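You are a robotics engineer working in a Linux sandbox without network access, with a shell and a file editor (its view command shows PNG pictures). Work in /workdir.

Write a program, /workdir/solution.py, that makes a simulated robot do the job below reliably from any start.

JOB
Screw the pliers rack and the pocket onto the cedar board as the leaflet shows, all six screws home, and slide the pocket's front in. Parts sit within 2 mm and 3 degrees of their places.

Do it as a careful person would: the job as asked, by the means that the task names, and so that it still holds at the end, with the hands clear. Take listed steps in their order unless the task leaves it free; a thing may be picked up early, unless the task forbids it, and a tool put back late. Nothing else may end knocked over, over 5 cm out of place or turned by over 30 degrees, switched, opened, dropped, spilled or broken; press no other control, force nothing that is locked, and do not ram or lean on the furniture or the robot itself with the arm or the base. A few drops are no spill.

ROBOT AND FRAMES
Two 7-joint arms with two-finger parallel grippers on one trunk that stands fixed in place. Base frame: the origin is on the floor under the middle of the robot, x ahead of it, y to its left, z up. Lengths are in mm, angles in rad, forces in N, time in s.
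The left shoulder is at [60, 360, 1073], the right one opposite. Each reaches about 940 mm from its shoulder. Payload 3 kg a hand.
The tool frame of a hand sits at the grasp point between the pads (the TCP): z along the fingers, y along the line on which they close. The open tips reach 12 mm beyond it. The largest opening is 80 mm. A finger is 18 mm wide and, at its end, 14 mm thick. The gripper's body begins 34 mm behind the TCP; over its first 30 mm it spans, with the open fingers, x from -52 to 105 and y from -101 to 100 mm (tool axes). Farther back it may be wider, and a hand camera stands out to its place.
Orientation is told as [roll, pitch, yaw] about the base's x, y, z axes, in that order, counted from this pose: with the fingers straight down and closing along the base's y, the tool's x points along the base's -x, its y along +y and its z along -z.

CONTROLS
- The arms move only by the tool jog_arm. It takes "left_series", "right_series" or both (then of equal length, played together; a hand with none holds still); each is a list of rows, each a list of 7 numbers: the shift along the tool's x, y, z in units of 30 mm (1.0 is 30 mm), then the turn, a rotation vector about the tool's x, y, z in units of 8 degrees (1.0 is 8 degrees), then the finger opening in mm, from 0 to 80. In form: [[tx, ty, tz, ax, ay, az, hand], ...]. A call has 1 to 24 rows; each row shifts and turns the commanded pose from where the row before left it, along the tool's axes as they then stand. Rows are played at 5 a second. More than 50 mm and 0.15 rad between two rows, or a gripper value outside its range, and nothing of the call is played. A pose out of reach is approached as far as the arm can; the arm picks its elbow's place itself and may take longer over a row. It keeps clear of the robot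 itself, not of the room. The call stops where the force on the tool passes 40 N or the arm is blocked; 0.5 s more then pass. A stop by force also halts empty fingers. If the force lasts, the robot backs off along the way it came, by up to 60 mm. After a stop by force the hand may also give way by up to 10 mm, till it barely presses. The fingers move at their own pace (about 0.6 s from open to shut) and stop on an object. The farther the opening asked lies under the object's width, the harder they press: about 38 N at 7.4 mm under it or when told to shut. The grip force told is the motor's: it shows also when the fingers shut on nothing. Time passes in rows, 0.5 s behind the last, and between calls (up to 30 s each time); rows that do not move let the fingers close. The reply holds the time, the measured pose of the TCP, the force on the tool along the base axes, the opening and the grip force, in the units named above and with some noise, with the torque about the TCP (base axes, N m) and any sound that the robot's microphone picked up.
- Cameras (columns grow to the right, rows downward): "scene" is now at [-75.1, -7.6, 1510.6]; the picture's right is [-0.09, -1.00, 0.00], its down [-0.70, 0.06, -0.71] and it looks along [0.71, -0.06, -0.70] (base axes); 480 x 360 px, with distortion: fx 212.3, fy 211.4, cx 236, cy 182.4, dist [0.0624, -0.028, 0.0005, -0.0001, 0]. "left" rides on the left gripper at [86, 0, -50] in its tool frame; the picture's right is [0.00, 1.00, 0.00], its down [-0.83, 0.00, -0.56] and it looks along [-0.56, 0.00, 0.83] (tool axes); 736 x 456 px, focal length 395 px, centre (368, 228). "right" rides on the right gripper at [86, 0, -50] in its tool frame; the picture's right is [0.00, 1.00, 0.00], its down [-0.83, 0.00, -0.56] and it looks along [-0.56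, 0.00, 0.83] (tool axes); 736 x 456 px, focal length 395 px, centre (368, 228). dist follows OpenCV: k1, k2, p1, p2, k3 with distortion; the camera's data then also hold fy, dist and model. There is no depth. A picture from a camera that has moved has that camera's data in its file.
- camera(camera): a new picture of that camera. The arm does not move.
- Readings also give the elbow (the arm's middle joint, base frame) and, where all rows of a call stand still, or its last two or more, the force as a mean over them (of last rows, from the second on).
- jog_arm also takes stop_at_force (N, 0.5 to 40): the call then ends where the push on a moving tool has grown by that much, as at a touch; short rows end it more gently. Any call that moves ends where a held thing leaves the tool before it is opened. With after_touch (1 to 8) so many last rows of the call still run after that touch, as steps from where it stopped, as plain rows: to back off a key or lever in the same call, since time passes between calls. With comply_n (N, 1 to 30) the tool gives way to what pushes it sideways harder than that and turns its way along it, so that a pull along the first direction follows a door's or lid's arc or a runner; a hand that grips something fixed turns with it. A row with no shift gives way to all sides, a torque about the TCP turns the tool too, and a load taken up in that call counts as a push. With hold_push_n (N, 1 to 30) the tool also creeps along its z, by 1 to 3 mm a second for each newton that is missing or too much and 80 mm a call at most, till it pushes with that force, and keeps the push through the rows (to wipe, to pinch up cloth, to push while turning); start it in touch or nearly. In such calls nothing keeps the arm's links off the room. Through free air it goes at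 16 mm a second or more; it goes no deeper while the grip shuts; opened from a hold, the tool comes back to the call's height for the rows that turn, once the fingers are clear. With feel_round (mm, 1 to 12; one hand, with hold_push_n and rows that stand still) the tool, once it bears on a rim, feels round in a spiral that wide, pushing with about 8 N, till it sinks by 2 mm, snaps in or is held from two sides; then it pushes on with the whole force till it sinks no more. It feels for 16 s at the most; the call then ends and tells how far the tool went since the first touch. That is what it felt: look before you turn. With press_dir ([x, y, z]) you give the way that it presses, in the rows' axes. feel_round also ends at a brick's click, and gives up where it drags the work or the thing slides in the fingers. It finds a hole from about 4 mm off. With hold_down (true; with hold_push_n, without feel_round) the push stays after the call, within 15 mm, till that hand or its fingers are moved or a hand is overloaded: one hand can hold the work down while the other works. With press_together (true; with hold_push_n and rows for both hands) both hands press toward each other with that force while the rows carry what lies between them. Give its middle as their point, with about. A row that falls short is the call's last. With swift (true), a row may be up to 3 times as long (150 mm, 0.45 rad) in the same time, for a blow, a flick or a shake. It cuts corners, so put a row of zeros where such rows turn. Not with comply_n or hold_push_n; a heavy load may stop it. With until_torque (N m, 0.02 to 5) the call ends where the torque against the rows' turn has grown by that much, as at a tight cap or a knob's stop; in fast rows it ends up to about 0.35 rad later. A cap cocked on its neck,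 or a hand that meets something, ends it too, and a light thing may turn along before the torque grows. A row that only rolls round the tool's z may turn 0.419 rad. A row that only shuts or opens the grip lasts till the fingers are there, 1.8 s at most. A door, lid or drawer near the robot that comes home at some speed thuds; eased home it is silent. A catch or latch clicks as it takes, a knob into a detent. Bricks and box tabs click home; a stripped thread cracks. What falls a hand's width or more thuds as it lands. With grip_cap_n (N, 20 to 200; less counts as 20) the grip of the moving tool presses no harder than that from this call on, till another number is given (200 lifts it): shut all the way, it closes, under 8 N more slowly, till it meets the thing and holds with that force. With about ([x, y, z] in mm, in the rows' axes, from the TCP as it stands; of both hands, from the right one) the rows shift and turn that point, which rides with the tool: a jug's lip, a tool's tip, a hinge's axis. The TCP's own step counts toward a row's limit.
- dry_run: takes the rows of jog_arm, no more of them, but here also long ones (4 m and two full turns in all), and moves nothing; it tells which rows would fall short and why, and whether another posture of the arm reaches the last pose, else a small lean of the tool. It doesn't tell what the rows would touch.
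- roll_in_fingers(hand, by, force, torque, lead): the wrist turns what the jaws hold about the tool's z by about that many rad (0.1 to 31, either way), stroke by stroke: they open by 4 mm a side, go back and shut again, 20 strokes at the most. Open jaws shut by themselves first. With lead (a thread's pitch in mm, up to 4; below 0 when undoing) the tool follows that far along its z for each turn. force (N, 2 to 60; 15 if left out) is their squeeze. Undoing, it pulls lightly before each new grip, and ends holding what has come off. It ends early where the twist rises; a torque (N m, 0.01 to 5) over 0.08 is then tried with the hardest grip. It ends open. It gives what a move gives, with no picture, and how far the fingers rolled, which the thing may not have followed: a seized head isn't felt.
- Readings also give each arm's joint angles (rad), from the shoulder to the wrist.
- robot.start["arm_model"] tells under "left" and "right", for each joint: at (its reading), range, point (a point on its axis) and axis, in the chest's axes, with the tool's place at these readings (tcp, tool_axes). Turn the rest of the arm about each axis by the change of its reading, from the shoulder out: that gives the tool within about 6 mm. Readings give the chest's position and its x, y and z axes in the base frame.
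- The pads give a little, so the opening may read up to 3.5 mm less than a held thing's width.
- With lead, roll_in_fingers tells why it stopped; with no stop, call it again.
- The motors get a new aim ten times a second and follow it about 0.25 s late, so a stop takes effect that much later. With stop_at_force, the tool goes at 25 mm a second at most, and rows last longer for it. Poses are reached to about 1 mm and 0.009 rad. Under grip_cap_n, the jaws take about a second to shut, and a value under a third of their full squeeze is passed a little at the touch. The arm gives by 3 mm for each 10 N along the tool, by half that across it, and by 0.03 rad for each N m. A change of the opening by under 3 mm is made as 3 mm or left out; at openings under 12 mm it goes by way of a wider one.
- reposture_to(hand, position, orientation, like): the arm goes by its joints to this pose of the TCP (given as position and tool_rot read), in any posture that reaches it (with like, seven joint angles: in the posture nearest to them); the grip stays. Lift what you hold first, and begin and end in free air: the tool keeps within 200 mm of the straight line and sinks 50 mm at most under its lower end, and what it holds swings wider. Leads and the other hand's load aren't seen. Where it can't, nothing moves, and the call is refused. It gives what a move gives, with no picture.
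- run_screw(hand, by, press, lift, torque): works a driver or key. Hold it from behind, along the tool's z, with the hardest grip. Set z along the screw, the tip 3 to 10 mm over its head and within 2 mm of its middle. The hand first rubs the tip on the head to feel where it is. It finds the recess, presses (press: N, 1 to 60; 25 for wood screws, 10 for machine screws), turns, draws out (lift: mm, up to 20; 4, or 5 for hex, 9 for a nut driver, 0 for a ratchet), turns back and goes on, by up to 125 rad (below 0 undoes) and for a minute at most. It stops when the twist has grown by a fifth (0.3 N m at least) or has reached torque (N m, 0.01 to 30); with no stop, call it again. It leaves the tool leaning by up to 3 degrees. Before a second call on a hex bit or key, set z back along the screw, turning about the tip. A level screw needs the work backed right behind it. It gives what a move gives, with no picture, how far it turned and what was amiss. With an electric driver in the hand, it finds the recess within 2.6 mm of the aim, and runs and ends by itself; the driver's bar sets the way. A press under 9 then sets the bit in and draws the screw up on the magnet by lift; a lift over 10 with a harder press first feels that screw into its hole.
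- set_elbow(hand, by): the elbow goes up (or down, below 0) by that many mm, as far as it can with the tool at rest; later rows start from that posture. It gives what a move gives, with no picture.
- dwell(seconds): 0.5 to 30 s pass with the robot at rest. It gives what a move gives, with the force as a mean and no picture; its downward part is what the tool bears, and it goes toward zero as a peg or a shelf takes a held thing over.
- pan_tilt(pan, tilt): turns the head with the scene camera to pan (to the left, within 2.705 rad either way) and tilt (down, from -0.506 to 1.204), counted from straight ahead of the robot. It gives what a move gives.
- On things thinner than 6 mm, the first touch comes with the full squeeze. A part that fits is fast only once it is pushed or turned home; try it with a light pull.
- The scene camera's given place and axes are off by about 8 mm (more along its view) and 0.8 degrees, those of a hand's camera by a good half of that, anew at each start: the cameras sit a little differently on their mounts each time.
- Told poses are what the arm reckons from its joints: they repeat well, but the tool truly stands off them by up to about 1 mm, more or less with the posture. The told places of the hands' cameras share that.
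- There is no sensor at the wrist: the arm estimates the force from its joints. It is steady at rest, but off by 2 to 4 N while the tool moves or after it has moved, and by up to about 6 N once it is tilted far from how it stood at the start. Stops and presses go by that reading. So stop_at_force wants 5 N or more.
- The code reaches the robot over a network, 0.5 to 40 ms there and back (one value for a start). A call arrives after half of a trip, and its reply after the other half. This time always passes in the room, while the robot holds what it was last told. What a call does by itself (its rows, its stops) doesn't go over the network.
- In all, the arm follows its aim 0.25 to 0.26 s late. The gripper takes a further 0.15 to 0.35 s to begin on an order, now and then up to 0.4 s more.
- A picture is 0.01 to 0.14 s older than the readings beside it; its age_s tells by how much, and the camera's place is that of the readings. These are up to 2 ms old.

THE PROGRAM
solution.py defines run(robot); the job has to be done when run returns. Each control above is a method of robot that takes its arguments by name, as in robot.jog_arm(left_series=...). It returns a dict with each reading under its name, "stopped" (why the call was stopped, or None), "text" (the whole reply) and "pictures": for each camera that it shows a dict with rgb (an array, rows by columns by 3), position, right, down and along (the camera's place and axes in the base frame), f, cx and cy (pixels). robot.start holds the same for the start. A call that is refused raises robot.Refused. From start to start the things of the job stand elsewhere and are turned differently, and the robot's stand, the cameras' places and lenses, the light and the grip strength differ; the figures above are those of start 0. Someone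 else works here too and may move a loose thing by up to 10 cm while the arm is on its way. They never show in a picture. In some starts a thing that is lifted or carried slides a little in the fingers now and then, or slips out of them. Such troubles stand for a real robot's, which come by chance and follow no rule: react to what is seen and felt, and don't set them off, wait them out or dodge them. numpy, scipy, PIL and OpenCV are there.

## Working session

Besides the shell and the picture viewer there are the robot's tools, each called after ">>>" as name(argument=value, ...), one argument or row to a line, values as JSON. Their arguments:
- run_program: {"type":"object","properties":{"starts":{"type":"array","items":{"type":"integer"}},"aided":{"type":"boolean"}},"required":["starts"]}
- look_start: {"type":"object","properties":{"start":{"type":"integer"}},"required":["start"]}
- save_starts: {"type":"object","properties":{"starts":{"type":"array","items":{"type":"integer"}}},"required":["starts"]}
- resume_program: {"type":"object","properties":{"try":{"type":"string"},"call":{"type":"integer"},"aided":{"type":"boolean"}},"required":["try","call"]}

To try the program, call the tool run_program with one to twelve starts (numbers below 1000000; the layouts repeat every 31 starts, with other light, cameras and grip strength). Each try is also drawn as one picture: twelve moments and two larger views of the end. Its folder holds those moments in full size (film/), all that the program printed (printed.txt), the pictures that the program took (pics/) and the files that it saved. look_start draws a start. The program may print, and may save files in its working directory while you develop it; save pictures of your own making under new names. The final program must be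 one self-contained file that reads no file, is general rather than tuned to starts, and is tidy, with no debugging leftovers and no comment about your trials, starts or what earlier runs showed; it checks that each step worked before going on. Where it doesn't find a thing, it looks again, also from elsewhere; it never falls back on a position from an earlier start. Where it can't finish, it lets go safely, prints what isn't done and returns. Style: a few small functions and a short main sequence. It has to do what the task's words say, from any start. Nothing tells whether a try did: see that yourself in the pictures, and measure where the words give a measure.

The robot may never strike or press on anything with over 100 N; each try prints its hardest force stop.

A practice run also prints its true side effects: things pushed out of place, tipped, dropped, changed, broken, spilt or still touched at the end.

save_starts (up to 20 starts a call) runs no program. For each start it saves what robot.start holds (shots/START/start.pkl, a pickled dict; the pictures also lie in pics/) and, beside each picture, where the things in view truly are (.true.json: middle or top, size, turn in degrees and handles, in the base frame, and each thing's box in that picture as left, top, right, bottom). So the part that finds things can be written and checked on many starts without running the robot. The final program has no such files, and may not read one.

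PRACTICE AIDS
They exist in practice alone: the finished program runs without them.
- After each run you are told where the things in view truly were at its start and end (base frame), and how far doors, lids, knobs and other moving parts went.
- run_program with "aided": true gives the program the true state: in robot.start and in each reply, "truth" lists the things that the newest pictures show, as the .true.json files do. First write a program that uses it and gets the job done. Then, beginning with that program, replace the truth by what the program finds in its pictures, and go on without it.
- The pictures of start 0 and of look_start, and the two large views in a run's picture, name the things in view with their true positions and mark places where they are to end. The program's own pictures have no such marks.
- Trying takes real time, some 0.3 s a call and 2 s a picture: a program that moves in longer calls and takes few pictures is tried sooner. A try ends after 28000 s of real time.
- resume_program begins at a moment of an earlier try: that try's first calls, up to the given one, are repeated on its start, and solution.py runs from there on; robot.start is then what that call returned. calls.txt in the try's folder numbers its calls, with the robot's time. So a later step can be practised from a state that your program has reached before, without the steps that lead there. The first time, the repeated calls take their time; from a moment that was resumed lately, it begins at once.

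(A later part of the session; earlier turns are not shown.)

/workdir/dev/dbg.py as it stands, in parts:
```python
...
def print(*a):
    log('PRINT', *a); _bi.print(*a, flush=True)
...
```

```bash
cd /workdir/dev; cat p4.py
```

```text
# ---------------------------------------------------------------- handling the parts

def grips(shape, tilt):
    """Ways to hold a part: the tool's pose in the part's frame, and the width between the pads."""
    near = frame(-20 if tilt else 0, 0, 4 * tilt) @ hand_at((0, 0, 0), 0, tilt)
    if shape is FRONT:
        return [(frame(28, 0, 19.5, yaw) @ near, 10) for yaw in (QUARTER, -QUARTER)] + \
               [(hand_at((28, 0, 18), yaw, tilt), 65) for yaw in (0, np.pi)]
    return [(frame(0, 0, min(18, shape.size[2] + 1), yaw) @ near, shape.size[1]) for yaw in (0, np.pi)]


def finger_room(bench, part, hand, width):
    """The free room beside the part where the fingers of that hand pose go."""
    pads = apply(hand, [(x, side * width / 2, 6) for x in (-10, 0, 10) for side in (-1, 1)])
    higher = [thing for thing in bench.things if thing is not part and thing.top > hand[2, 3] - 13.5]
    return min(thing.distance(pads).min() for thing in higher)


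def choose_grip(bench, part, goals=None):
    """The handiest upright grip for taking the part to one of the goals; with none, a leaning one will do."""
    arm, options = bench.left, []
    for tilt in [0] if goals else np.arange(0, 0.56, 0.05):
        for (grip, width), goal in itertools.product(grips(part.shape, tilt), goals or [part.pose]):
            hands = [part.pose @ grip, goal @ grip]
            room = finger_room(bench, part, hands[0], width)
            if min(map(arm.slack, hands)) > 0 and room > 19:
                cost = 5 * tilt + sum(abs(arm.twist(hand)) for hand in hands) + (room < 24) + (width > 60)
                options.append((cost, grip, width, goal))
    return min(options, key=lambda option: option[0])[1:] if options else None


def check_hold(bench, arm, view):
    """Measures whether and how the part has slid in the fingers."""
    part = bench.held(arm)
    require(arm.holds(part), f'the {part.shape.name} has slipped out of the fingers')
    still = fit(view, part, 0, ('y',) if part.width > 10 else ('x',))[1]
    pose, match = fit(view, part, 6, ('x', 'z', 'pitch') if part.width > 10 else ('y', 'z', 'roll'), ANYHOW)
    log('hold', part.shape.name, desc(inv(part.pose) @ pose), round(still, 2), round(match, 2))
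    require(max(still, match) > 0.4, f'the {part.shape.name} is not seen in the fingers')
    if match > still + 0.15:
        part.put(pose, arm)


def grasp(bench, arm, part, grip, width):
    """Comes down on a part from just above, grips it and measures how it lies in the fingers."""
    hand = part.pose @ grip
    arm.settle(raised(hand, 25), [(20, 0, 0), (-20, 0, 0)], 0.8)
    arm.move(raised(hand, 6), pace=8)
    arm.move(hand, pace=2, stop_at_force=15)
    arm.set_grip(0)
    require(abs(arm.opening - width + 0.5) < 3, f'the fingers have not closed on the {part.shape.name}')
    pose, match = fit(arm.look(bench.things), part, 2.5)
    log('grasp', desc(inv(part.pose) @ pose), desc(inv(arm.pose @ inv(grip)) @ pose), round(match, 2))
    part.put(pose if match > 0.5 else arm.pose @ inv(grip), arm)
    part.width = width


def pick(bench, arm, part, grip, width):
    """Takes a part after a last look at it, and lifts it."""
    arm.grip = min(80.0, width + 2 * np.clip(finger_room(bench, part, part.pose @ grip, width) - 18, 3.5, 12))
    arm.travel(raised(part.pose @ grip, 45), CARRY)
    expect(arm.look(bench.things), part, 8)
    grasp(bench, arm, part, grip, width)
    arm.move(raised(arm.pose, 40), pace=10)
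    require(arm.holds(part), f'the {part.shape.name} has slipped out of the fingers')


def let_go(bench, arm, carrier=None):
    """Opens the fingers a little and lifts the hand off its part."""
    part = bench.held(arm)
    part.put(part.pose, carrier)
    arm.set_grip(min(80.0, part.width + 9))
    arm.move(raised(arm.pose, 50), pace=15)


def lower(bench, arm, goal):
    """Sets the held part down at goal with a light push; gives how far above it the part has stayed."""
    part = bench.held(arm)
    hand = goal @ inv(part.local)
    arm.move(raised(hand, 0.5), pace=2)
    arm.press(7)
    return arm.height - hand[2, 3]


def free_spot(bench, part, lane):
    """The nearest pose on the table where the held part lies clear of everything and is easy to take again."""
    arm, others = bench.left, [thing for thing in bench.things if thing.carrier is None] + list(lane)
    spots = [frame(x, y, TABLE, turn + yaw_of(part.pose) - yaw_of(arm.pose))
             for x in range(540, 860, 20) for y in range(-100, 700, 20)
             for turn in ((0, -0.8, -QUARTER) if part.shape is BAR else (0,))]
    for room in (36, 26, 20):
        for spot in sorted(spots, key=lambda spot: apart(spot, part.pose)[0]):
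            parked = Thing(part.shape, spot)
            if (arm.slack(hand_at(parked.middle)) > 2 * room - 32 and arm.slack(spot @ inv(part.local)) > 8
                    and bench.table.margin(parked.points).min() > room - 12
                    and all(parked.gap(other) > room for other in others)):
                return spot
    raise Setback(f'there is no free spot for the {part.shape.name}')


def put_down(bench, arm, lane=()):
    """Lays the held part on a free spot off the board's lane; the right hand lays the front back on the blocks."""
    part, carrier = bench.held(bench.use(arm)), None if arm is bench.left else bench.board
    spot = carrier.pose @ ON_BLOCKS if carrier else free_spot(bench, part, lane)
    log('put down', part.shape.name, desc(spot))
    arm.travel(raised(spot @ inv(part.local), 40), CARRY, 25)
    check_hold(bench, arm, arm.look(bench.things))
    arm.move(raised(spot @ inv(part.local), 6), pace=10)
    require(abs(lower(bench, arm, spot)) < 6, f'the {part.shape.name} has not come down flat')
    let_go(bench, arm)
    part.put(spot, carrier)


def in_the_way(thing, lane, room):
    gaps = [thing.gap(passing) for passing in lane]
    return gaps[-1] < room or min(gaps) < min(room, gaps[0] - 2)


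def way_out(bench, part):
    """The shortest shift that takes a part to where the fingers get at it."""
    start = part.pose
    others = [thing for thing in bench.things if thing is not part and thing.top > start[2, 3] + 4]
    for length, angle in itertools.product((20, 35, 50, 70, 100), np.arange(16) * np.pi / 8):
        shift = -length * np.array([np.cos(angle), np.sin(angle), 0])
        lane = [Thing(part.shape, frame(*share * shift) @ start) for share in np.linspace(0, 1, 8)]
        if bench.table.margin(lane[-1].points).min() > 10 and not any(in_the_way(thing, lane, 8) for thing in others):
            part.put(frame(*0.75 * shift) @ start)
            free = choose_grip(bench, part)
            part.put(start)
            if free:
                return frame(*shift)
    raise Setback(f'the {part.shape.name} cannot be reached')


def slide_clear(bench, part):
    """Draws a part that is hemmed in or too far off into the open, with the fingertips pressed on it."""
    arm, shift = bench.use(bench.left), way_out(bench, part)
    point = apply(part.pose, (0, 0, part.shape.face)) + 15 * UP
    touches = [hand_at(point, arm.bearing(point), tilt) for tilt in np.arange(0, 0.66, 0.05)]
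    touch = next((touch for touch in touches if min(arm.slack(touch), arm.slack(shift @ touch)) > 3), touches[-1])
    log('slide', desc(part.pose), desc(shift), desc(touch))
    arm.grip = 0.0
    arm.travel(raised(touch, 20), CARRY)
    arm.move(touch, pace=5, stop_at_force=10)
    arm.press(7)
    arm.move(shift @ arm.pose, pace=6, hold_push_n=7, press_dir=(-arm.pose[2, :3]).tolist())
    arm.move(raised(arm.pose, 40))
    arm.grip = 80.0
    part.put(shift @ part.pose)
    expect(look_at(bench, part.middle, 230, arm.bearing(part.middle)), part, 14)


def park(bench, part, lane=()):
    if not choose_grip(bench, part):
        slide_clear(bench, part)
    choice = choose_grip(bench, part)
    require(choice, f'the {part.shape.name} cannot be reached')
    pick(bench, bench.use(bench.left), part, *choice[:2])
    put_down(bench, bench.left, lane)


def offset(part, place):
    """How far the part's corners lie from that pose: sideways, and up or down."""
    points = corners(part.shape.bounds)
    gaps = apply(part.pose, points) - apply(place, points)
    return norm(gaps[:, :2], axis=1).max(), np.abs(gaps[:, 2]).max()


def fetch(bench, shape, goal):
    """Takes the handiest loose part of that shape. Gives it, its grip, and the turn by which it may differ from goal."""
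    parts = [part for part in bench.loose() if part.shape is shape]
    for part in parts:
        if not part.known:
            inspect(bench, part)
    goals = [goal, goal @ frame(yaw=np.pi)] if shape is BAR else [goal]
    part = min(parts, key=lambda part: round(abs(wrap(yaw_of(part.pose) - yaw_of(goal))) / np.pi) * 1000
               + norm(part.middle - goal[:3, 3]))
    if not choose_grip(bench, part, goals):
        park(bench, part)
    choice = choose_grip(bench, part, goals)
    require(choice, f'the {shape.name} cannot be taken to its place')
    pick(bench, bench.use(bench.left), part, *choice[:2])
    return part, choice[0], inv(goal) @ choice[2]


def seat(bench, part, place):
    """Sets the held part on its place and lets go; gives how far it is then seen to lie from it."""
    arm, board = bench.left, bench.board
    goal = board.pose @ place
    arm.settle(raised(goal @ inv(part.local), 6), apply(part.local, corners(part.shape.bounds)[::2]), 0.35)
    proud = lower(bench, arm, goal)
    log('proud', round(proud, 2), offset(part, goal))
    if proud > 1.8 and part.shape in (SPACER, BLOCK):
        arm.press(10, feel_round=2.5)
        log('felt', offset(part, goal))
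    let_go(bench, arm)
    view = arm.look(bench.things)
    expect(view, board)
    pose, match = fit(view, part, 6, fine=ANYHOW, start=board.pose @ place)
    require(match > 0.45, f'the {part.shape.name} is not seen on the board')
    part.put(pose)
    log('mounted', part.shape.name, desc(inv(board.pose @ place) @ pose), np.round([*offset(part, board.pose @ place), match], 2))
    return offset(part, board.pose @ place)


def mount(bench, shape, place):
    """Sets a part on its place, which is told in the board's frame, and corrects it till it sits there."""
    arm, board = bench.left, bench.board
    part, grip, turn = fetch(bench, shape, board.pose @ place)
    place = place @ turn
    arm.travel(frame(-10, 30, 40) @ board.pose @ place @ inv(part.local), CARRY, 25)
    view = arm.look(bench.things)
    check_hold(bench, arm, view)
    expect(view, board)
    for allowed in (0.9, 1.1, 1.3, 1.5):
        aside, above = seat(bench, part, place)
        if aside < (4 if shape is FRONT else allowed) and above < 1.7:
            part.put(board.pose @ place, board)
            return
        grasp(bench, arm, part, grip, part.width)
        arm.move(raised(arm.pose, 8), pace=4)
    raise Setback(f'the {shape.name} does not sit in its place')


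# ---------------------------------------------------------------- bringing the board within reach

DRIVER_TILT, TIP_CARRY = 0.3, TABLE + 103


def board_slack(bench, pose):
    """How well both hands reach all their work on a board at that pose."""
    block = hand_at(apply(pose, (146, 0, 34)), yaw_of(pose) + QUARTER)
    screw = apply(pose, (-145, 20, TIP_CARRY + DRIVER_GRIP - TABLE))
    entry = hand_at(apply(pose, (106, 100, 45)), yaw_of(pose) + np.pi)
    right = bench.right
    return min(bench.left.slack(block), right.slack(hand_at(screw, right.bearing(screw), DRIVER_TILT)), right.slack(entry))


def lane_of(start, goal, bend):
    """The board on its way to goal; bend makes it go more sideways first."""
    turn, shift = wrap(yaw_of(goal) - yaw_of(start)), goal[:3, 3] - start[:3, 3]
    shares = np.linspace(0, 1, 11)
    return [Thing(BOARD, frame(*start[:3, 3] + shift * [t - bend * t * (1 - t), t + bend * t * (1 - t), 0],
                               yaw_of(start) + t * turn)) for t in shares]


def plan_lane(bench):
    """The board's way to where both hands reach it, past the stand and the tool block."""
    start, fixed = bench.board.pose, [bench.stand, bench.holder]
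    goals = [frame(x, y, TABLE, np.radians(yaw)) for x in range(640, 720, 10) for y in range(-10, 90, 10)
             for yaw in range(-102, -77, 4)]
    rated = [(min(board_slack(bench, goal), 18) - 0.03 * apart(start, goal)[0] - 5 * apart(start, goal)[1], goal)
             for goal in goals if board_slack(bench, goal) > 2
             and bench.table.margin(apply(goal, corners(BOARD.bounds))).min() > 0]
    for (_, goal), bend in itertools.product(sorted(rated, key=lambda rating: -rating[0]), (0, 0.5, 1)):
        lane = lane_of(start, goal, bend)
        if not any(in_the_way(thing, lane, 16) for thing in fixed):
            return lane
    raise Setback('there is no room for the board within reach of both hands')


def drag(bench, lane):
    """Draws the board along the lane with a fingertip of each hand pressed on it."""
    for tilt in np.arange(0, 0.5, 0.05):
        touches = [hand_at((x, -54, 31), QUARTER, tilt) for x in (-150, 112)]
        if all(arm.slack(raised(lane[0].pose @ touch, 20)) > 4 for arm, touch in zip(bench.arms, touches)):
            break
    for arm in bench.arms:
        arm.grip = 0.0
    for height, pace in [(150, 40), (20, 25), (2, 5)]:
        move_both(bench, [[raised(lane[0].pose @ touch, height)] for touch in touches], pace)
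    move_both(bench, [[arm.pose] * 3 for arm in bench.arms], hold_push_n=10)
    board, pressed = bench.board, [inv(lane[0].pose) @ arm.pose for arm in bench.arms]
    move_both(bench, [[step.pose @ touch for step in lane[1:]] for touch in pressed], 15, hold_push_n=10)
    board.put(lane[-1].pose)
    move_both(bench, [[raised(arm.pose, 120)] for arm in bench.arms])


def see_board(bench):
    board = bench.board
    expect(look_at(bench, board.middle, 330, yaw_of(board.pose) + QUARTER), board, 16)


def bring_board(bench):
    """Clears a lane and draws the board to where both hands reach all of it."""
    board = bench.board
    lane = plan_lane(bench)
    log('lane', desc(lane[0].pose), desc(lane[-1].pose), board_slack(bench, lane[-1].pose))
    for part in sorted(bench.loose(), key=lambda part: part.middle[0]):
        if in_the_way(part, lane, 26):
            park(bench, part, lane)
    see_board(bench)
    require(apart(board.pose, lane[0].pose)[0] < 8, 'the board has been moved')
    drag(bench, lane)
    see_board(bench)
    require(board_slack(bench, board.pose) > 0, 'the board has not come within reach')
```

```bash
cd /workdir/dev; cat p5.py dbg.py m2.py; cat go.sh build.sh
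```

```text
# ---------------------------------------------------------------- the driver and the screws

SCREW, BIT_DEPTH = 32.0, 3.0
NUDGES = [(0, 0), (0, 0), (-1.7, 0), (1.7, 0), (0, 1.7), (0, -1.7), (-2, 2), (2, -2), (-2, -2), (2, 2)]


def with_tip(bench, point, yaw=None):
    """The right hand's pose that has the driver upright with its tip at that point."""
    arm = bench.right
    return frame(*point, arm.bearing(point) if yaw is None else yaw) @ inv(bench.held(arm).local)


def tip_height(bench):
    return bench.held(bench.right).pose[2, 3]


def carry_tip(bench, point, yaw=None):
    bench.right.travel(with_tip(bench, point, yaw), TIP_CARRY + DRIVER_GRIP)


def lift_tip(bench, height=TIP_CARRY):
    bench.right.move(raised(bench.right.pose, height - tip_height(bench)), pace=12)


def driver_seen(view, driver):
    """The pose that the view suggests for the held driver, which can slide and pivot between the pads."""
    pose = fit(view, driver, 4, ('y', 'roll'), start=driver.pose @ inv(driver.bias))[0]
    pose, match = fit(view, driver, 7, ('z', 'pitch'), ('y', 'z', 'pitch', 'roll'), pose)
    require(match > 0.6 and view.arm.holds(driver), 'the driver is not seen in the fingers')
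    return pose


def check_driver(bench, view):
    driver = bench.held(bench.right)
    pose = driver_seen(view, driver) @ driver.bias
    log('driver', desc(inv(driver.pose) @ pose), 'tip in tool', (inv(view.tool) @ pose)[:3, 3].round(2).tolist())
    driver.put(pose, bench.right)


def look_past_driver(bench, target, side, height=TIP_CARRY):
    """A view that has target beside the held driver, to its right (side 1) or left (-1)."""
    arm = bench.use(bench.right)
    pose = with_tip(bench, (*target[:2], height))
    camera = pose @ arm.mount
    ray = camera[:3, :3] @ (-0.42 * side, -0.33, 1)
    seen = camera[:3, 3] + ray * (target[2] - camera[2, 3]) / ray[2]
    arm.travel(frame(*(target - seen)) @ pose, TIP_CARRY + DRIVER_GRIP)
    view = arm.look(bench.things)
    check_driver(bench, view)
    return view


def aim_tip(bench, point, yaw=None):
    """Brings the tip to a point just over its work."""
    pose, tip = with_tip(bench, point, yaw), bench.held(bench.right).local[:3, 3]
    bench.right.travel(raised(pose, 6), TIP_CARRY + DRIVER_GRIP)
    bench.right.settle(pose, [tip], 0.4)


def driver_home(holder):
    """The driver's pose in the left hole of the tool block."""
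    return holder.pose @ frame(yaw=0 if holder.pose[1, 0] < 0 else np.pi) @ frame(-42, 0, 6, QUARTER)


def porch(holder):
    """A point for the tip in front of the driver's hole, from where the way in is free."""
    return apply(driver_home(holder), (-120, 0, TIP_CARRY - TABLE - 6))


def take_driver(bench):
    arm, holder = bench.use(bench.right), bench.holder
    arm.grip = 80.0
    arm.travel(arm.sight(holder.middle + 35 * UP, 390, yaw_of(driver_home(holder))), TABLE + 280)
    view = arm.look(bench.things)
    expect(view, holder, 12)
    driver = Thing(DRIVER, driver_home(holder))
    for tilt in np.arange(DRIVER_TILT, 0.66, 0.03):
        grip = hand_at((0, 0, DRIVER_GRIP), 0, tilt)
        if arm.slack(raised(driver.pose @ grip, 80)) > 2:
            break
    arm.travel(raised(driver.pose @ grip, 55), TABLE + 270)
    pose, match = fit(arm.look(bench.things), driver, 6, ('x', 'y'))
    log('driver in holder', tilt, desc(inv(driver.pose) @ pose), match)
    require(match > 0.5, 'the driver is not seen in the tool block')
    arm.settle(raised(pose @ grip, 8), [(0, 0, 0)], 0.6)
    arm.move(pose @ grip, pace=3)
    arm.set_grip(0)
    require(abs(arm.opening - 42) < 3, 'the fingers have not closed on the driver')
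    view = arm.look(bench.things)
    driver.put(pose, arm)
    driver.width, driver.bias = 42, np.eye(4)
    seen = driver_seen(view, driver)
    ray = apply(inv(seen), view.camera[:3, 3])
    driver.bias = frame(*ray * (pose - seen)[2, 3] / ray[2])
    log('bias', desc(driver.bias), desc(inv(pose) @ seen @ driver.bias))
    driver.put(seen @ driver.bias, arm)
    bench.things.append(driver)
    lift_tip(bench, TABLE + 84)
    arm.move(with_tip(bench, porch(holder), yaw_of(pose)))


def return_driver(bench):
    arm, holder, driver = bench.use(bench.right), bench.holder, bench.held(bench.right)
    view = look_past_driver(bench, apply(driver_home(holder), (0, 0, 64)), 1, TIP_CARRY + 20)
    expect(view, holder, 8)
    home = driver_home(holder)
    carry_tip(bench, porch(holder), yaw_of(home))
    over = with_tip(bench, home[:3, 3] + 68 * UP, yaw_of(home))
    arm.move(raised(over, 10))
    arm.settle(over, [driver.local[:3, 3]], 0.4)
    arm.move(raised(over, -14), pace=2, stop_at_force=10)
    arm.move(raised(over, -65), pace=5, stop_at_force=15)
    arm.press(6)
    log('returned', tip_height(bench) - home[2, 3])
    require(tip_height(bench) < home[2, 3] + 5, 'the driver has not gone into its hole')
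    arm.set_grip(80)
    bench.things.remove(driver)
    arm.move(raised(arm.pose, 60), pace=15)
    arm.travel(arm.rest, TABLE + 270)


def screw_heads(bench):
    """Looks at the stand; gives the heads of the screws in it, the nearest first."""
    view = look_past_driver(bench, bench.stand.middle, 1)
    expect(view, bench.stand, 10)
    places = [bench.stand.pose @ frame(x, y, 37) for x in (-30, 0, 30) for y in (-15, 15)]
    log('heads', [[round(float(view.likeness(grid(place, 2.4, 0.8), t).mean()), 2) for t in (STEEL, TAN)] for place in places])
    heads = [place[:3, 3] for place in places
             if (view.likeness(grid(place, 2.4, 0.8), STEEL) - 0.3 * view.likeness(grid(place, 2.4, 0.8), TAN)).mean() > 0.1]
    return sorted(heads, key=lambda head: head[0] - head[1])


def set_bit(bench, head):
    """Presses the bit on a head till it turns and drops in, allowing for the arm's giving way forward."""
    arm, driver = bench.right, bench.held(bench.right)
    aim_tip(bench, head + 3 * UP)
    log('   aimed', np.round(apply(inv(driver.pose), head), 1))
    as_held, level = inv(driver.local), raised(driver.pose, head[2] - tip_height(bench))
    arm.move(level @ as_held, level @ frame(-2.3, 0, -4.5) @ as_held, pace=1.3)
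    log('   pressed', np.round(apply(inv(driver.pose), head), 1))
    if tip_height(bench) > head[2] - 1.6:
        arm.move(*[driver.pose @ frame(1.5 * np.cos(a), 1.5 * np.sin(a), -0.1 * a) @ as_held for a in range(8)])
        log('   circled', np.round(apply(inv(driver.pose), head), 1))


def take_screw(bench):
    """Draws a screw from the stand on the magnetic bit, unless one is out already that is not yet home."""
    left = 6 - sum(len(part.screwed) for part in bench.things)
    for nudge in NUDGES:
        heads = screw_heads(bench)
        if len(heads) < left:
            return
        set_bit(bench, heads[0] + (*nudge, 0))
        lift_tip(bench)
    raise Setback('no screw comes with the bit')


def thread_screw(bench, mouth):
    """Lowers the screw on the bit through the part's hole, feeling for it."""
    arm = bench.right
    for nudge in 0.6 * np.array(NUDGES[1:]):
        aim_tip(bench, mouth + (*nudge, SCREW - BIT_DEPTH + 2))
        for _ in range(2):
            arm.probe(raised(arm.pose, mouth[2] - 2 - tip_height(bench)), pace=1.5, stop_at_force=7)
            log('   rests', np.round(bench.held(arm).pose[:3, 3] - bench.mouth, 1))
            if tip_height(bench) < mouth[2] + SCREW / 2:
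                return
    raise Setback('the screw does not go into its hole')


def drive_to(bench, level, force):
    """Presses the driver, which makes it run, till its tip is down at that level or sinks no more."""
    for _ in range(12):
        before = tip_height(bench)
        require(not bench.right.press(force, 6), 'the driver has been stopped')
        log('   driving', force, np.round(bench.held(bench.right).pose[:3, 3] - bench.mouth, 1), 0)
        require(before - tip_height(bench) < 2.5 + force / 4, 'the bit has slipped off the screw')
        if tip_height(bench) < level or before - tip_height(bench) < 0.25:
            break
    return tip_height(bench) < level


def start_screw(bench, level):
    """Turns the screw lightly till it has bitten, feeling round for the pilot hole if it does not."""
    for _ in range(4):
        if drive_to(bench, level, 13):
            return
        bench.right.press(10, feel_round=3)
        log('   felt', np.round(bench.held(bench.right).pose[:3, 3] - bench.mouth, 1))
    raise Setback('the screw has not found its pilot hole')


def check_place(bench, view, part, place):
    """Makes sure that a part which has no screw yet still lies on its place."""
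    part.put(part.pose)
    expect(view, part, 5)
    log('place', desc(inv(bench.board.pose @ place) @ part.pose))
    require(apart(part.pose, bench.board.pose @ place)[0] < 2.2, f'the {part.shape.name} has left its place')
    part.put(part.pose, bench.board)


def look_at_board(bench, point):
    """A view past the held driver at that point of the board, which corrects the board's pose."""
    view = look_past_driver(bench, apply(bench.board.pose, point), -1)
    expect(view, bench.board)
    return view


def drive_screw(bench, place, hole):
    """Screws down the part at that place on the board through its hole at that x."""
    part = bench.part_at(place)
    top = apply(place, (hole, 0, part.shape.size[2]))
    if not bench.held(bench.use(bench.right)):
        take_driver(bench)
    take_screw(bench)
    view = look_at_board(bench, top)
    mouth = bench.mouth = apply(bench.board.pose, top)
    if not part.started:
        check_place(bench, view, part, place)
    thread_screw(bench, mouth)
    require(tip_height(bench) > mouth[2] + 1 or hole in part.started, 'there is no screw on the bit')
    part.started.append(hole)
    home = mouth[2] - BIT_DEPTH
    start_screw(bench, home + SCREW - part.shape.size[2] - 5)
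    drive_to(bench, home + 4, 19)
    drive_to(bench, home - 5, 29)
    log('screwed', np.round([tip_height(bench) - home], 2))
    require(tip_height(bench) < home + 2.2, 'the screw is not home')
    part.screwed.append(hole)
    lift_tip(bench)
    confirm(look_at_board(bench, top), part, 2)
    log('local', desc(part.local))


# ---------------------------------------------------------------- the pocket's front

ON_BLOCKS, IN_GROOVES, HOME = frame(106, -10, 36, QUARTER), frame(106, 47, 26, QUARTER), frame(106, 5, 26, QUARTER)


def in_grooves(bench, gap=0.0):
    """The front's pose in line with the grooves, as the blocks have come to stand, that far from home."""
    turn = np.mean([wrap(2 * yaw_of(block.local) - np.pi) / 2 for block in bench.all(BLOCK)])
    return bench.board.pose @ frame(106, 0, 26, QUARTER + turn) @ frame(5 + gap)


def gap_seen(bench, held_as):
    """How far the front is from home. The board slides easily, so this takes a new look at it."""
    arm, board = bench.right, bench.board
    front = Thing(FRONT, arm.pose @ held_as)
    view = arm.look([front if thing.shape is FRONT else thing for thing in bench.things])
    pose, match = fit(view, board, 12)
    require(match > 0.45, 'the board is not seen under the front')
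    log('board', desc(inv(board.pose) @ pose), round(match, 2))
    board.put(pose)
    log('advance', desc(inv(in_grooves(bench)) @ front.pose))
    return (inv(in_grooves(bench)) @ front.pose)[0, 3]


def advance(bench, held_as, gap):
    """Moves the front on toward that gap; gives the gap reached."""
    bench.right.probe(in_grooves(bench, gap) @ inv(held_as), pace=3, stop_at_force=12)
    return gap_seen(bench, held_as)


def way_in(bench):
    """The front's poses on its way in: one corner first, then against that groove's wall for the other to follow."""
    poses = []
    for step, gap in enumerate(np.linspace(62, 46, 22)):
        aside, yaw = np.interp(gap, [53.5, 55.5], [1.2, -2]), np.interp(gap, [46, 51], [0, 0.1])
        poses.append(in_grooves(bench, gap) @ frame(-33, aside, 0.8 * np.sin(step) * (gap > 49), yaw) @ frame(33))
    return poses


def enter_front(bench):
    """The right hand takes the front off the blocks, which tells it their height, and sets it into their grooves."""
    arm, front, (grip, width) = bench.use(bench.right), bench.part_at(ON_BLOCKS), grips(FRONT, 0)[0]
    arm.travel(raised(front.pose @ grip, 45), CARRY)
    expect(arm.look(bench.things), bench.board)
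    pick(bench, arm, front, grip, width)
    arm.move(raised(in_grooves(bench, 66) @ inv(front.local), 25))
    for lift in (0, -0.8, 0.8, -1.5, 1.5):
        check_hold(bench, arm, arm.look(bench.things))
        hands = [raised(pose @ inv(front.local), lift) for pose in way_in(bench)]
        arm.settle(hands[0], apply(front.local, corners(FRONT.solids[0])[::2]), 0.6)
        try:
            arm.probe(*hands, stop_at_force=12)
            if gap_seen(bench, front.local) < 51 and advance(bench, front.local, 40) < 46:
                let_go(bench, arm)
                return front.put(bench.board.pose @ IN_GROOVES, bench.board)
        finally:
            if bench.held(arm):
                arm.move(in_grooves(bench, 68) @ inv(front.local), pace=4)
    raise Setback('the front does not go into the grooves')


def push_front(bench):
    """Pushes the front home with one pad, which leaves it free to find its way in the grooves."""
    arm, front = bench.use(bench.right), bench.part_at(IN_GROOVES)
    pushed_as, gap, arm.grip = inv(frame(-35) @ grips(FRONT, 0)[0][0]), 46, 80.0
    arm.travel(raised(in_grooves(bench, 54) @ inv(pushed_as), 30), CARRY)
    arm.move(in_grooves(bench, 54) @ inv(pushed_as), pace=5, stop_at_force=10)
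    for _ in range(7):
        goal = max(gap - 16, -2.5)
        gap = advance(bench, pushed_as, goal)
        if goal < -2 and gap < 1.5:
            break
    arm.move(in_grooves(bench, gap + 4) @ inv(pushed_as), pace=3)
    arm.move(raised(arm.pose, 50), pace=15)
    pose, match = fit(arm.look(bench.things), front, 4, fine=ANYHOW, start=in_grooves(bench))
    log('front in', desc(inv(in_grooves(bench)) @ pose), match)
    short, aside, above = np.abs((inv(in_grooves(bench)) @ pose)[:3, 3])
    require(match > 0.5 and short < 1.5 and max(aside, above) < 3.5, 'the front is not home')
    front.put(bench.board.pose @ HOME, bench.board)


# ---------------------------------------------------------------- the job

LEAFLET = [('left spacer', SPACER, frame(-145, 0, 16, QUARTER), [20]),
           ('right spacer', SPACER, frame(-5, 0, 16, QUARTER), [20]),
           ('bar', BAR, frame(-75, -20, 36), [-70, 70]),
           ('left block', BLOCK, frame(66, 0, 16, QUARTER), [0]),
           ('right block', BLOCK, frame(146, 0, 16, -QUARTER), [0])]


def open_steps(bench):
    """What is left of the leaflet, in its order: what is to be done, the function and its arguments."""
    steps = []
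    for name, shape, place, holes in LEAFLET:
        part = bench.part_at(place)
        if not part:
            steps.append((f'place the {name}', mount, (shape, place)))
        steps += [(f'drive a screw of the {name}', drive_screw, (place, hole))
                  for hole in holes if not (part and hole in part.screwed)]
    if bench.all(DRIVER):
        steps.append(('put the driver back', return_driver, ()))
    for name, step, arguments, done_at in [('fetch the front', mount, (FRONT, ON_BLOCKS), (ON_BLOCKS, IN_GROOVES, HOME)),
                                           ('set the front into the grooves', enter_front, (), (IN_GROOVES, HOME)),
                                           ('push the front home', push_front, (), (HOME,))]:
        if not bench.part_at(*done_at):
            steps.append((name, step, arguments))
    return steps


def lift_hands(bench):
    """Brings both hands up off the work, and notes what has slipped out of them."""
    for arm in bench.arms:
        thing = bench.held(arm)
        if thing and not arm.holds(thing):
            thing.lose()
            thing = None
        if thing is None and arm.grip < 80:
            arm.set_grip(min(80.0, arm.opening + 10))
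        low = TABLE + 84 + DRIVER_GRIP if thing and thing.shape is DRIVER else TABLE + 130
        arm.probe(raised(arm.pose, max(0 if thing else 50, low - arm.height)), pace=15)


def get_ready(bench):
    """Takes stock of the table, lays down any held part and brings the board within reach."""
    lift_hands(bench)
    require(not any(thing.shape is DRIVER for thing in bench.lost()), 'the driver has been dropped')
    survey(bench)
    if not bench.left.calibrated:
        calibrate(bench, bench.right)
        calibrate(bench, bench.left)
        survey(bench)
    for arm in bench.arms[::-1]:
        if bench.held(arm) and bench.held(arm).shape is not DRIVER:
            put_down(bench, arm)
    if board_slack(bench, bench.board.pose) < (-5 if bench.part_at(LEAFLET[0][2]) else 3):
        if bench.all(DRIVER):
            return_driver(bench)
        bring_board(bench)


def clear_hands(bench):
    """Lets go of what is still held, and takes both hands away."""
    lift_hands(bench)
    for arm in bench.arms:
        if bench.held(arm):
            return_driver(bench) if bench.held(arm).shape is DRIVER else put_down(bench, arm)
    for arm in bench.arms:
        bench.use(arm)


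def attempt(bench, name, step, arguments=()):
    log('=== STEP', name)
    try:
        step(bench, *arguments)
    except (Setback, bench.robot.Refused) as setback:
        print(f'Trying to {name}: {setback}.')
        return False
    return True


import pickle as _pickle, time as _time, builtins as _bi
def log(*a):
    with open('trace.txt', 'a') as f: _bi.print(*a, file=f)
def print(*a):
    log('PRINT', *a); _bi.print(*a, flush=True)
def desc(T):
    return np.round(T[:3,3],1).tolist()+np.degrees(Rotation.from_matrix(T[:3,:3]).as_euler('xyz'))[::-1].round(2).tolist()
def robot_keys(r): return [k for k in r if k.startswith(('left_','right_','chest','head','time'))]
class Spy:
    def __init__(s, robot, n=0):
        s._r, s.n, s.start, s.Refused = robot, n, robot.start, robot.Refused
    def __getattr__(s, name):
        f = getattr(s._r, name)
        def g(**kw):
            r = f(**kw); s.n += 1
            sides = [k[:-7] for k in kw if k.endswith('_series')] or [kw[k] for k in ('hand',) if k in kw]
            o = {k: (len(v) if k.endswith('_series') else np.round(v,2).tolist() if isinstance(v,list) else v) for k, v in kw.items()}
            line = f'  #{s.n} {name} {o} t={r.get("time")}'
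            for d in sides:
                line += f' | {r[d+"_position"]} {r[d+"_tool_rot"]} F{r[d+"_wrist_force"]} T{r[d+"_torque"]} o{r[d+"_opening"]} g{r[d+"_finger_force"]} J{np.round(r[d+"_joint angles"],1).tolist()}'
            extra = [l for l in r['text'].split('\n') if l.split(':')[0] not in robot_keys(r) and name != 'camera']
            log(line.replace('_series',''), *extra)
            return r
        return g
def save_state(bench):
    robot = bench.robot; n = robot.n
    def th(t): return (t.shape.name, None if t.local is NOWHERE else t.local, None if t.carrier is None else (t.carrier.side if isinstance(t.carrier, Arm) else bench.things.index(t.carrier)), {k:v for k,v in vars(t).items() if k not in ('shape','local','carrier')})
    _pickle.dump(dict(n=n, things=[th(t) for t in bench.things], table=vars(bench.table), arms=[{k: v for k, v in vars(a).items() if k != 'robot'} for a in bench.arms],
        extra={k:v for k,v in vars(bench).items() if k not in ('robot','things','table','arms','left','right','board','holder','stand','outlooks')}), open(f'state_{n}.pkl', 'wb'))
    log(f'STATE {n}')
def load_state(robot, path):
    d = _pickle.load(open(path, 'rb')); bench = Bench.__new__(Bench)
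    bench.robot = Spy(robot, d['n']) if robot else None; bench.arms = []
    for a in d['arms']:
        arm = Arm.__new__(Arm); arm.squeeze=35; arm.joints=arm.easy_joints=[0,-0.1,0,2.2,0,1,0]; vars(arm).update(a); arm.robot = bench.robot; bench.arms.append(arm)
        if robot and arm.side+'_position' in robot.start: arm.note(robot.start)
    bench.left, bench.right = bench.arms; bench.outlooks = itertools.cycle(OUTLOOKS)
    bench.table = Table(); vars(bench.table).update(d['table']); vars(bench).update(d['extra'])
    shapes = {s.name: s for s in globals().values() if isinstance(s, Shape)}
    bench.things = [Thing(shapes[n], NOWHERE if l is None else l) for n, l, c, e in d['things']]
    bench.board, bench.holder, bench.stand = bench.things[:3]
    for t, (n, l, c, e) in zip(bench.things, d['things']):
        t.carrier = None if c is None else getattr(bench, c) if isinstance(c, str) else bench.things[c]; vars(t).update(e); t.screwed=t.screwed or []
    return bench
def _tints(self, points):
    logs = np.log((self.sample(self.project(points)) + 6) / self.arm.table_colour)
    return np.dstack([-np.diff(logs), logs[..., 0]])
View.tints = _tints

def told_tool(picture):
    camera = frame(*picture['position'])
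    camera[:3, :3] = Rotation.from_matrix(np.column_stack([picture[k] for k in ('right', 'down', 'along')])).as_matrix()
    return camera @ inv(nominal_mount())


def run(robot):
    import traceback
    bench = load_state(robot, f'/workdir/runs/{RESUME[0]}/state_{RESUME[1]}.pkl') if RESUME else Bench(Spy(robot))
    ready, setbacks = bool(RESUME) and bench.ready, 0
    try:
        for _ in range(STEPS):
            if setbacks >= BUDGET or not open_steps(bench): break
            bench.ready = ready; save_state(bench)
            ready = attempt(bench, *open_steps(bench)[0]) if ready else attempt(bench, 'get ready', get_ready)
            setbacks += not ready
        bench.ready = ready; save_state(bench)
        if STEPS == 999: attempt(bench, 'clear the hands', clear_hands)
        for name, _, _ in open_steps(bench)[:1]:
            print('Not done:', name)
    except Exception as e:
        print('CRASH', traceback.format_exc()[-600:])
#!/bin/bash
# go.sh BUDGET [RUN(025_0) CALL [STEPS]]
cd /workdir; dev/build.sh dev/m2.py
if [ -n "$2" ]; then R=$(basename runs/${2/_/_start}); echo "RESUME=('$R',$3)" >> solution.py; ls runs/$R/state_$3.pkl; else echo "RESUME=None" >> solution.py; fi
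echo "BUDGET=$1; STEPS=${4:-999}" >> solution.py
python3 -m pyflakes solution.py 2>/dev/null
#!/bin/bash
# build.sh MAIN : development build with logging
cd /workdir; cat dev/p1.py dev/p2.py dev/p3.py dev/p4.py dev/p5.py dev/dbg.py $1 > solution.py 2>/dev/null; python3 -m py_compile solution.py
```

```bash
cd /workdir; cat dev/drv.py; python3 dev/drv.py 037_131 | cut -c1-260 | head -70
```

```text
import re,glob,sys
for f in sorted(sum([glob.glob('/workdir/runs/%s*/trace.txt'%a.replace('_','_start')) for a in sys.argv[1:]],[])):
    print('##',f.split('/')[-2]); L=open(f).read().split('\n'); o=''
    for i,l in enumerate(L):
        if l.startswith('   driving') or l.startswith('   felt'):
            p=L[i-1]; F=eval(re.search(r' F(\[.*?\])',p)[1]); T=eval(re.search(r' T(\[.*?\])',p)[1]); z=l[l.index('[')+1:l.index(']')].split()[2]
            o+=f" {l.split()[1] if 'driv' in l else 'f'}:{z}({F[2]:.0f},{T[2]:.2f}){'*'+re.search('heard: (\\w+)',p)[1] if 'heard' in p else ''}".replace('0.','.')
        elif l.startswith('   rests'): o+=' R'+l[l.index('[')+1:l.index(']')].split()[2]
        elif l.startswith('STATE') and o: print(o); o=''
## 037_start131
 R25.7 R5.4 13:4.6(9,.12) 13:3.(9,.18) 19:.3(14,.25) 29:-3.9(24,.55) 29:-3.9(25,.62)
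 R5.6 13:4.3(8,.12) 13:3.1(9,.17) 19:1.(14,.25) 19:-1.5(14,.22) 29:-4.1(25,.62) 29:-4.1(27,.63)
 R15.1 13:11.6(6,.19) 13:11.5(8,.10) f:9.5(4,.11) 13:8.8(9,.14) 19:6.5(13,.20) 19:4.3(15,.24) 19:3.2(16,.29) 19:1.7(14,.28) 19:.9(15,.29) 29:-.5(29,.23)*crack 29:-2.(25,.00) 29:-12.8(13,-.14)
 R11.3 13:1.9(9,.12) 13:1.7(9,.07) f:-32.4(-0,.09) 13:-32.4(10,.01) 19:-32.9(15,-.06) 29:-32.8(26,-.08)
 R11.3 13:1.1(8,.20) 13:8.8(8,.28) 19:6.3(14,.38) 19:4.4(14,.41) 19:2.3(14,.46) 19:1.4(14,.42) 19:.3(15,.41) 29:-2.5(23,.50) 29:-5.2(25,.68) 29:-5.2(26,.68)
 R5.6 13:4.6(9,.07) 13:3.8(9,.10) 19:1.1(14,.22) 19:-.9(13,.22) 29:-3.5(25,.66) 29:-3.5(25,.76)
 R5.9 13:4.9(8,.06) 13:3.7(8,.20) 19:1.(14,.24) 19:-1.(14,.34) 29:-3.5(27,.67) 29:-3.5(26,.56)
```

```bash
cd /workdir; cat dev/sum.py; cat dev/t.sh; cat dev/ed.py; cat dev/lk.py; cat dev/tv.py
```

```text
import re,glob,sys,numpy as np
# compact summary of a run's trace
for d in sorted(sum([glob.glob('/workdir/runs/'+a.replace('_','_start')+('*' if '_' not in a else '')) for a in sys.argv[1:]],[])):
    print('#####',d.split('/')[-1]); o=''; last=None
    for l in open(d+'/trace.txt'):
        l=l.rstrip().replace('np.float64','')
        m=re.match(r'   (driving \d+|rests|felt) \[(.*?)\] ?(\S*)',l)
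        if l.startswith('STATE'):
            if o: print(o)
            o=l[6:]; last=None
        elif l.startswith('=== STEP'): o+=' '+l[9:].replace('drive a screw of the','screw').replace('the ','')+':'
        elif m:
            v=m[2].split(); k=m[1].replace('driving ','')
            o+=(f' <{k} {v[0]},{v[1]}>' if k!=last else ' ')+v[2]; last=k
        elif re.match('   (pressed|circled)',l): o+=' '+l.split()[0][0].upper()+'['+' '.join(l[l.index('[')+1:-1].split())+']'
        elif l.startswith('screwed'): o+=' ='+' '.join(l[8:].split())
        elif l.startswith('mounted'): o+=' M['+' '.join(l[l.rindex('[')+1:-1].split())+']'
        elif l.startswith('put down'): o+=' park'
        elif l.startswith('advance'): o+=' A'+str(eval(l[l.index('['):])[:3]).replace(' ','')
        elif l.startswith(('PRINT','front in')): o+=' !!'+l.split(': ')[-1]
        elif l.startswith('driver in holder'): o+=f' tilt{float(l.split()[3]):.2f}'
    print(o)
#!/bin/bash
# t.sh RUNDIR-suffix FROM TO [all]: trace between calls
python3 - "$@" <<'P'
import sys,re,glob
d=glob.glob('/workdir/runs/'+sys.argv[1].replace('_','_start'))[0]; a,b=int(sys.argv[2]),int(sys.argv[3]); n=0
for l in open(d+'/trace.txt'):
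    m=re.match(r'  #(\d+) ',l)
    if m: n=int(m[1])
    l=re.sub(r'(left|right) joints allow a turn[^]]*\]','',l.rstrip()).replace('np.float64','').replace('jog_arm ','')
    if a<=n<=b and ' camera ' not in l and (len(sys.argv)>4 or not m): print(l[:int(sys.argv[4]) if len(sys.argv)>4 else 150])
P
import re
def sub(f,a,b):
    f=f'/workdir/dev/{f}.py'; s=open(f).read(); assert s.count(a)==1,(f,a,s.count(a)); open(f,'w').write(s.replace(a,b))
def func(f,name,new):
    import ast
    f=f'/workdir/dev/{f}.py'; s=open(f).read(); n=[x for x in ast.walk(ast.parse(s)) if isinstance(x,ast.FunctionDef) and x.name==name]; assert len(n)==1,name
    L=s.split('\n'); L[n[0].lineno-1:n[0].end_lineno]=new.strip('\n').split('\n'); open(f,'w').write('\n'.join(L))
from t_drv import *
import re
def cams(run):
    """all camera calls: (file, side, call no, following log lines, opening)"""
    R=f'/workdir/runs/{run}/'; L=open(R+'trace.txt').read().split('\n')
    fs=sorted((f for f in glob.glob(R+'pics/*.png') if '/000_' not in f),key=lambda f:int(f.split('/')[-1].split('_')[0])); out=[]; op={'left':80,'right':80}; k=0
    for i,l in enumerate(L):
        m=re.match(r"  #(\d+) camera \{'camera': '(\w+)'",l)
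        if m:
            fol=list(itertools.takewhile(lambda x:not x.startswith('  #'),L[i+1:i+30])); out.append((fs[k],m[2],int(m[1]),fol,op[m[2]])); k+=1
        elif l.startswith('  #'):
            sides=re.findall(r"'(left|right)':",l); os_=re.findall(r' o([\d.]+) g',l)
            for s,o in zip(sides,os_): op[s]=float(o)
    return out
_at={}
def tool_at(run,n,side):
    if run not in _at:
        last={}; at={}
        for l in open(f'/workdir/runs/{run}/trace.txt').read().split('\n'):
            m=re.match(r"  #(\d+) (\w+) (\{.*?\})",l)
            if not m: continue
            sides=re.findall(r"'(left|right)'",m[3]); ps=re.findall(r'\| (\[.*?\]) (\[.*?\])',l)
            for s,(p,r) in zip(sides,ps): r=eval(r); last[s]=frame(*eval(p),r[2],r[1],r[0])@DOWN
            at[int(m[1])]=dict(last)
        _at[run]=at
    return _at[run][n][side]
def view_of(b,run,c):
    f,s,n,fol,o=c; a=getattr(b,s); p=loadpic(f); a.pose=tool_at(run,n,s).copy(); a.pose[:3,:3]=told_tool(p)[:3,:3]; a.opening=o; return View(p,a,b.things)
def state(run,n,after=False):
    R=f'/workdir/runs/{run}/'; sts=sorted(int(re.search(r'state_(\d+)',f)[1]) for f in glob.glob(R+'state_*.pkl'))
    return load_state(None,R+f'state_{min(s for s in sts if s>=n) if after else max(s for s in sts if s<n)}.pkl')
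def pose_in(l):
    x=eval(re.search(r'\[.*?\]',l)[0]); return frame(*x[:3],np.radians(x[3]))
if __name__=='__main__':
    run=sys.argv[1].replace('_','_start'); ns=[int(a) for a in sys.argv[2:]]; ims=[]
    for f,s,n,fol,o in cams(run):
        if n in ns: ims.append(loadpic(f)['rgb']); print(n,f[-14:],fol[:2])
    mont(ims,'/workdir/pics/m.png',cols=2)
import sys; sys.path.insert(0,'/workdir/dev')
import json,time,pickle,glob
for _p in ['p1','p2','p3','p4','p5','dbg']: exec(compile(open(f'/workdir/dev/{_p}.py').read(),f'/workdir/dev/{_p}.py','exec'))
from mont import mont
def loadpic(f):
    p={k:(np.array(v) if isinstance(v,list) else v) for k,v in json.load(open(f[:-4]+'.json')).items()}
    p['rgb']=cv2.imread(f)[...,::-1].copy(); return p
class FA: pass
def mk(p,x=[0]*6,opening=80,things=(),tc=None):
    x=np.array(x,float); a=FA(); a.mount=nominal_mount()@frame(*x[:3],*x[3:6]/200); a.pose=told_tool(p); a.opening=opening
    a.table_colour=table_colour(p) if tc is None else tc
    return View(p,a,things)
def draw(v,items,s=1,crop=None):
    im=cv2.resize(v.image.clip(0,255).astype(np.uint8),None,fx=s,fy=s,interpolation=cv2.INTER_CUBIC)
    for t in items:
        P=t.points; P=P[v.shows(P,t,t.pose)]
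        for u in v.project(P): cv2.circle(im,tuple(((u+.5)*s*16-8).astype(int)),8,(0,255,255),-1,cv2.LINE_AA,4)
    if crop: im=im[crop[1]*s:crop[3]*s,crop[0]*s:crop[2]*s]
    return im
print=_bi.print
```

```bash
cd /workdir; cat > dev/bars.py <<'E'
import re,glob,sys
for f in sorted(sum([glob.glob('/workdir/runs/%s*/trace.txt'%a.replace('_','_start')) for a in sys.argv[1:]],[])):
    print('##',f.split('/')[-2]); L=open(f).read().split('\n'); o=''; step=''; lastd=None; conf=[]
    for i,l in enumerate(L):
        l=l.replace('np.float64','')
        if l.startswith('=== STEP'): step=l[9:].replace('drive a screw of the ','')
        elif l.startswith('   rests'): v=l[l.index('[')+1:l.index(']')].split(); o+=' R(%s,%s,%s)'%tuple(v)
        elif l.startswith('   driving'): lastd=l[l.index('[')+1:l.index(']')].split()
        elif l.startswith('   felt'): o+=' felt'
        elif l.startswith('place '): v=eval(l[6:]); o+=f' place({v[0]},{v[1]},{v[3]})'
        elif l.startswith('screwed'): o+=' end(%s,%s,%s)'%tuple(lastd); conf=[]
        elif l.startswith('confirm board'): conf.append(l)
        elif l.startswith('local'): v=eval(l[6:]); o+=f' local({v[0]},{v[1]},{v[3]})'+(' boardmoved '+conf[0].split('] [')[1].split()[0] if conf else '')
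        elif l.startswith('STATE'):
            if o and 'block' not in step: print(step[:7],o)
            o=''; lastd=None
E
python3 dev/bars.py 036 037 | cut -c1-220
```

```text
## 036_start125
left sp  place(-0.1,-0.5,0.16) R(0.2,0.1,8.) end(1.6,1.3,-1.7) local(-144.4,-0.2,89.79) boardmoved 1.59
right s  place(0.2,0.0,0.09) R(-0.3,0.2,7.4) end(2.5,1.1,-2.) local(-5.0,-0.3,89.57) boardmoved 1.64
bar  place(-0.3,0.3,0.25) R(0.4,0.1,13.6) end(1.3,1.2,-1.6) local(-74.9,-19.9,-0.07) boardmoved 1.47
bar  R(0.6,1.2,13.2) end(1.8,1.8,-2.3) local(-74.7,-20.0,-0.17) boardmoved 0.74
## 036_start126
left sp  place(-0.0,-0.4,0.27) R(-0.3,-0.1,7.6) end(2.8,1.6,-2.2) local(-144.6,-0.0,89.74) boardmoved 1.15
right s  place(-0.2,-0.7,0.06) R(-0.3,-0.1,7.6) end(1.,0.9,-1.8) local(-4.4,-0.3,89.81) boardmoved 1.34
bar  place(-0.4,-0.2,-179.92) R(0.2,-0.1,12.3) end(1.9,1.3,-3.1)
bar  place(0.4,-0.2,179.95) R(0.8,0.2,-1.) end(2.8,2.2,-2.4)
bar  place(0.8,-0.2,179.84) R(-1.7,-0.5,-0.2) end(0.3,0.4,-2.8)
bar  place(1.2,-0.3,179.78) R(0.5,-0.2,-2.3) end(2.9,2.3,-2.8)
bar  place(1.5,-0.3,179.73) R(0.6,-0.1,-1.) end(2.2,1.1,-3.7)
bar  place(1.7,-0.4,179.7) R(-0.4,-0.5,-0.6) end(1.1,0.7,-3.3)
## 036_start133
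left sp  place(-0.0,-0.2,0.26) R(0.3,0.1,5.4) end(2.1,2.9,-4.1) local(-144.7,-0.2,89.54) boardmoved 2.25
right s  place(0.2,0.1,0.02) R(-0.8,0.6,5.7) end(0.4,1.2,-4.) local(-4.7,-0.3,89.89) boardmoved 1.67
bar  place(0.1,0.0,-179.96) R(-0.6,0.7,11.3) end(1.2,2.3,-4.4)
## 036_start137
## 036_start146
left sp  end(-0.1,0.6,-2.) local(-144.8,-0.2,89.86) boardmoved 1.2
right s  place(0.2,0.1,0.4) R(-0.4,0.,7.7) end(1.1,0.6,-1.9) local(-4.9,0.1,89.3) boardmoved 0.45
bar  place(0.2,-0.1,0.0) R(-0.1,0.6,13.) end(1.6,1.9,-2.5) local(-74.7,-20.1,-0.03) boardmoved 2.09
bar  R(-0.6,0.4,27.3) R(-0.3,0.1,15.7) felt felt end(-1.9,-0.6,-2.8) local(-74.6,-20.0,0.1) boardmoved 2.47
## 037_start125
left sp  place(-0.1,-0.7,0.12) R(0.6,0.6,7.2) end(3.,2.3,-2.2) local(-144.3,-0.2,89.57) boardmoved 0.66
right s  place(-0.0,-0.1,0.45) R(0.7,0.1,7.1) end(3.3,1.2,-2.6) local(-4.9,-0.3,89.52) boardmoved 1.49
bar  place(-0.6,0.3,0.28) R(0.3,-0.4,13.2) end(2.2,1.3,-2.3) local(-74.9,-21.1,-0.84) boardmoved 1.39
bar  R(-1.2,0.2,15.7) felt end(-2.8,-2.4,-2.4) local(-74.5,-20.4,-0.09) boardmoved 1.13
## 037_start126
left sp  place(-0.0,-0.4,0.56) R(0.4,0.3,6.) end(2.8,2.6,-3.7) local(-144.6,-0.1,89.55) boardmoved 1.68
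right s  place(0.1,0.1,0.03) R(0.1,0.3,5.5) end(2.8,1.6,-3.8) local(-4.9,-0.0,89.54) boardmoved 1.54
## 037_start127
left sp  place(0.2,-0.3,0.11) R(0.5,-0.,5.) end(3.9,2.1,-4.3) local(-144.7,0.1,89.38) boardmoved 1.74
right s  place(-0.1,-0.1,0.43) R(0.3,0.1,5.2) end(1.9,0.7,-4.6) local(-4.9,-0.3,89.25) boardmoved 1.97
bar  place(0.2,0.2,-0.1) R(-1.2,-0.4,10.5) end(1.9,1.5,-4.5) local(-75.0,-20.3,-0.55) boardmoved 2.06
bar  R(-0.,-0.2,12.2) end(2.1,1.2,-5.) local(-74.6,-20.4,-0.31) boardmoved 0.56
## 037_start128
## 037_start130
left sp  place(0.0,-0.2,0.3) R(0.,0.4,5.9) end(2.2,1.7,-3.5) local(-144.8,-0.1,89.42) boardmoved 0.65
right s  place(0.2,-0.4,0.49) R(0.1,0.2,6.2) end(4.7,1.9,-3.4) local(-4.9,0.2,89.53) boardmoved 2.35
bar  place(-0.5,0.0,-179.83) R(-0.2,0.5,11.7) end(2.4,1.,-3.7) local(-75.2,-20.8,179.51) boardmoved 1.47
bar  R(0.1,0.3,14.2) felt end(-1.8,-0.9,-3.8) local(-74.6,-20.2,-179.89) boardmoved 2.02
## 037_start131
left sp  place(0.1,-0.2,0.33) R(0.7,0.4,25.7) R(0.8,0.5,5.4) end(1.7,0.8,-3.9) local(-144.9,0.1,89.43) boardmoved 0.94
right s  place(0.1,0.3,-0.34) R(-0.1,0.2,5.6) end(0.4,0.2,-4.1) local(-5.1,-0.1,89.22) boardmoved 2.15
bar  place(-0.3,0.3,-0.11) R(-0.3,-1.2,15.1) felt
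bar  R(-1.5,-0.2,11.3) felt end(-11.6,-21.3,-32.8) local(-75.3,-19.7,-0.11) boardmoved 0.34
bar  R(0.1,0.6,11.3) end(1.4,1.5,-5.2) local(-75.3,-19.7,-0.11) boardmoved 1.32
## 037_start133
left sp  place(-0.2,-0.3,0.28) R(-0.9,-0.5,5.8) end(3.3,2.4,-3.8) local(-144.5,-0.3,89.38) boardmoved 1.21
right s  place(0.3,-0.7,0.07) R(-0.9,-0.5,5.5) end(3.2,2.1,-4.1) local(-4.6,0.1,89.54) boardmoved 1.94
bar  place(0.2,0.1,0.13) R(-0.6,-0.5,26.) R(0.2,0.3,11.6) felt end(0.6,-0.,-3.3) local(-74.8,-19.9,0.13) boardmoved 2.41
bar  R(0.1,0.5,14.7) felt end(5.5,15.2,-15.4) local(-74.8,-19.9,0.13) boardmoved 0.44
## 037_start137
left sp  place(-0.1,-0.2,-0.16) R(-0.5,0.2,5.4) end(2.3,2.7,-4.4) local(-144.7,-0.2,89.47) boardmoved 1.85
right s  place(0.0,0.1,0.16) R(-0.4,-0.3,6.2) end(2.8,1.2,-3.7) local(-5.0,-0.1,89.67) boardmoved 1.36
bar  place(0.6,-0.1,0.15) R(-0.4,-0.,11.3) end(1.7,1.8,-3.9) local(-75.0,-21.3,-0.76) boardmoved 0.93
bar  R(-0.3,0.1,25.8) R(0.9,0.3,25.8) R(-0.7,-0.2,14.) felt felt felt end(2.1,1.9,-4.1) local(-74.4,-20.1,0.37) boardmoved 1.95
```

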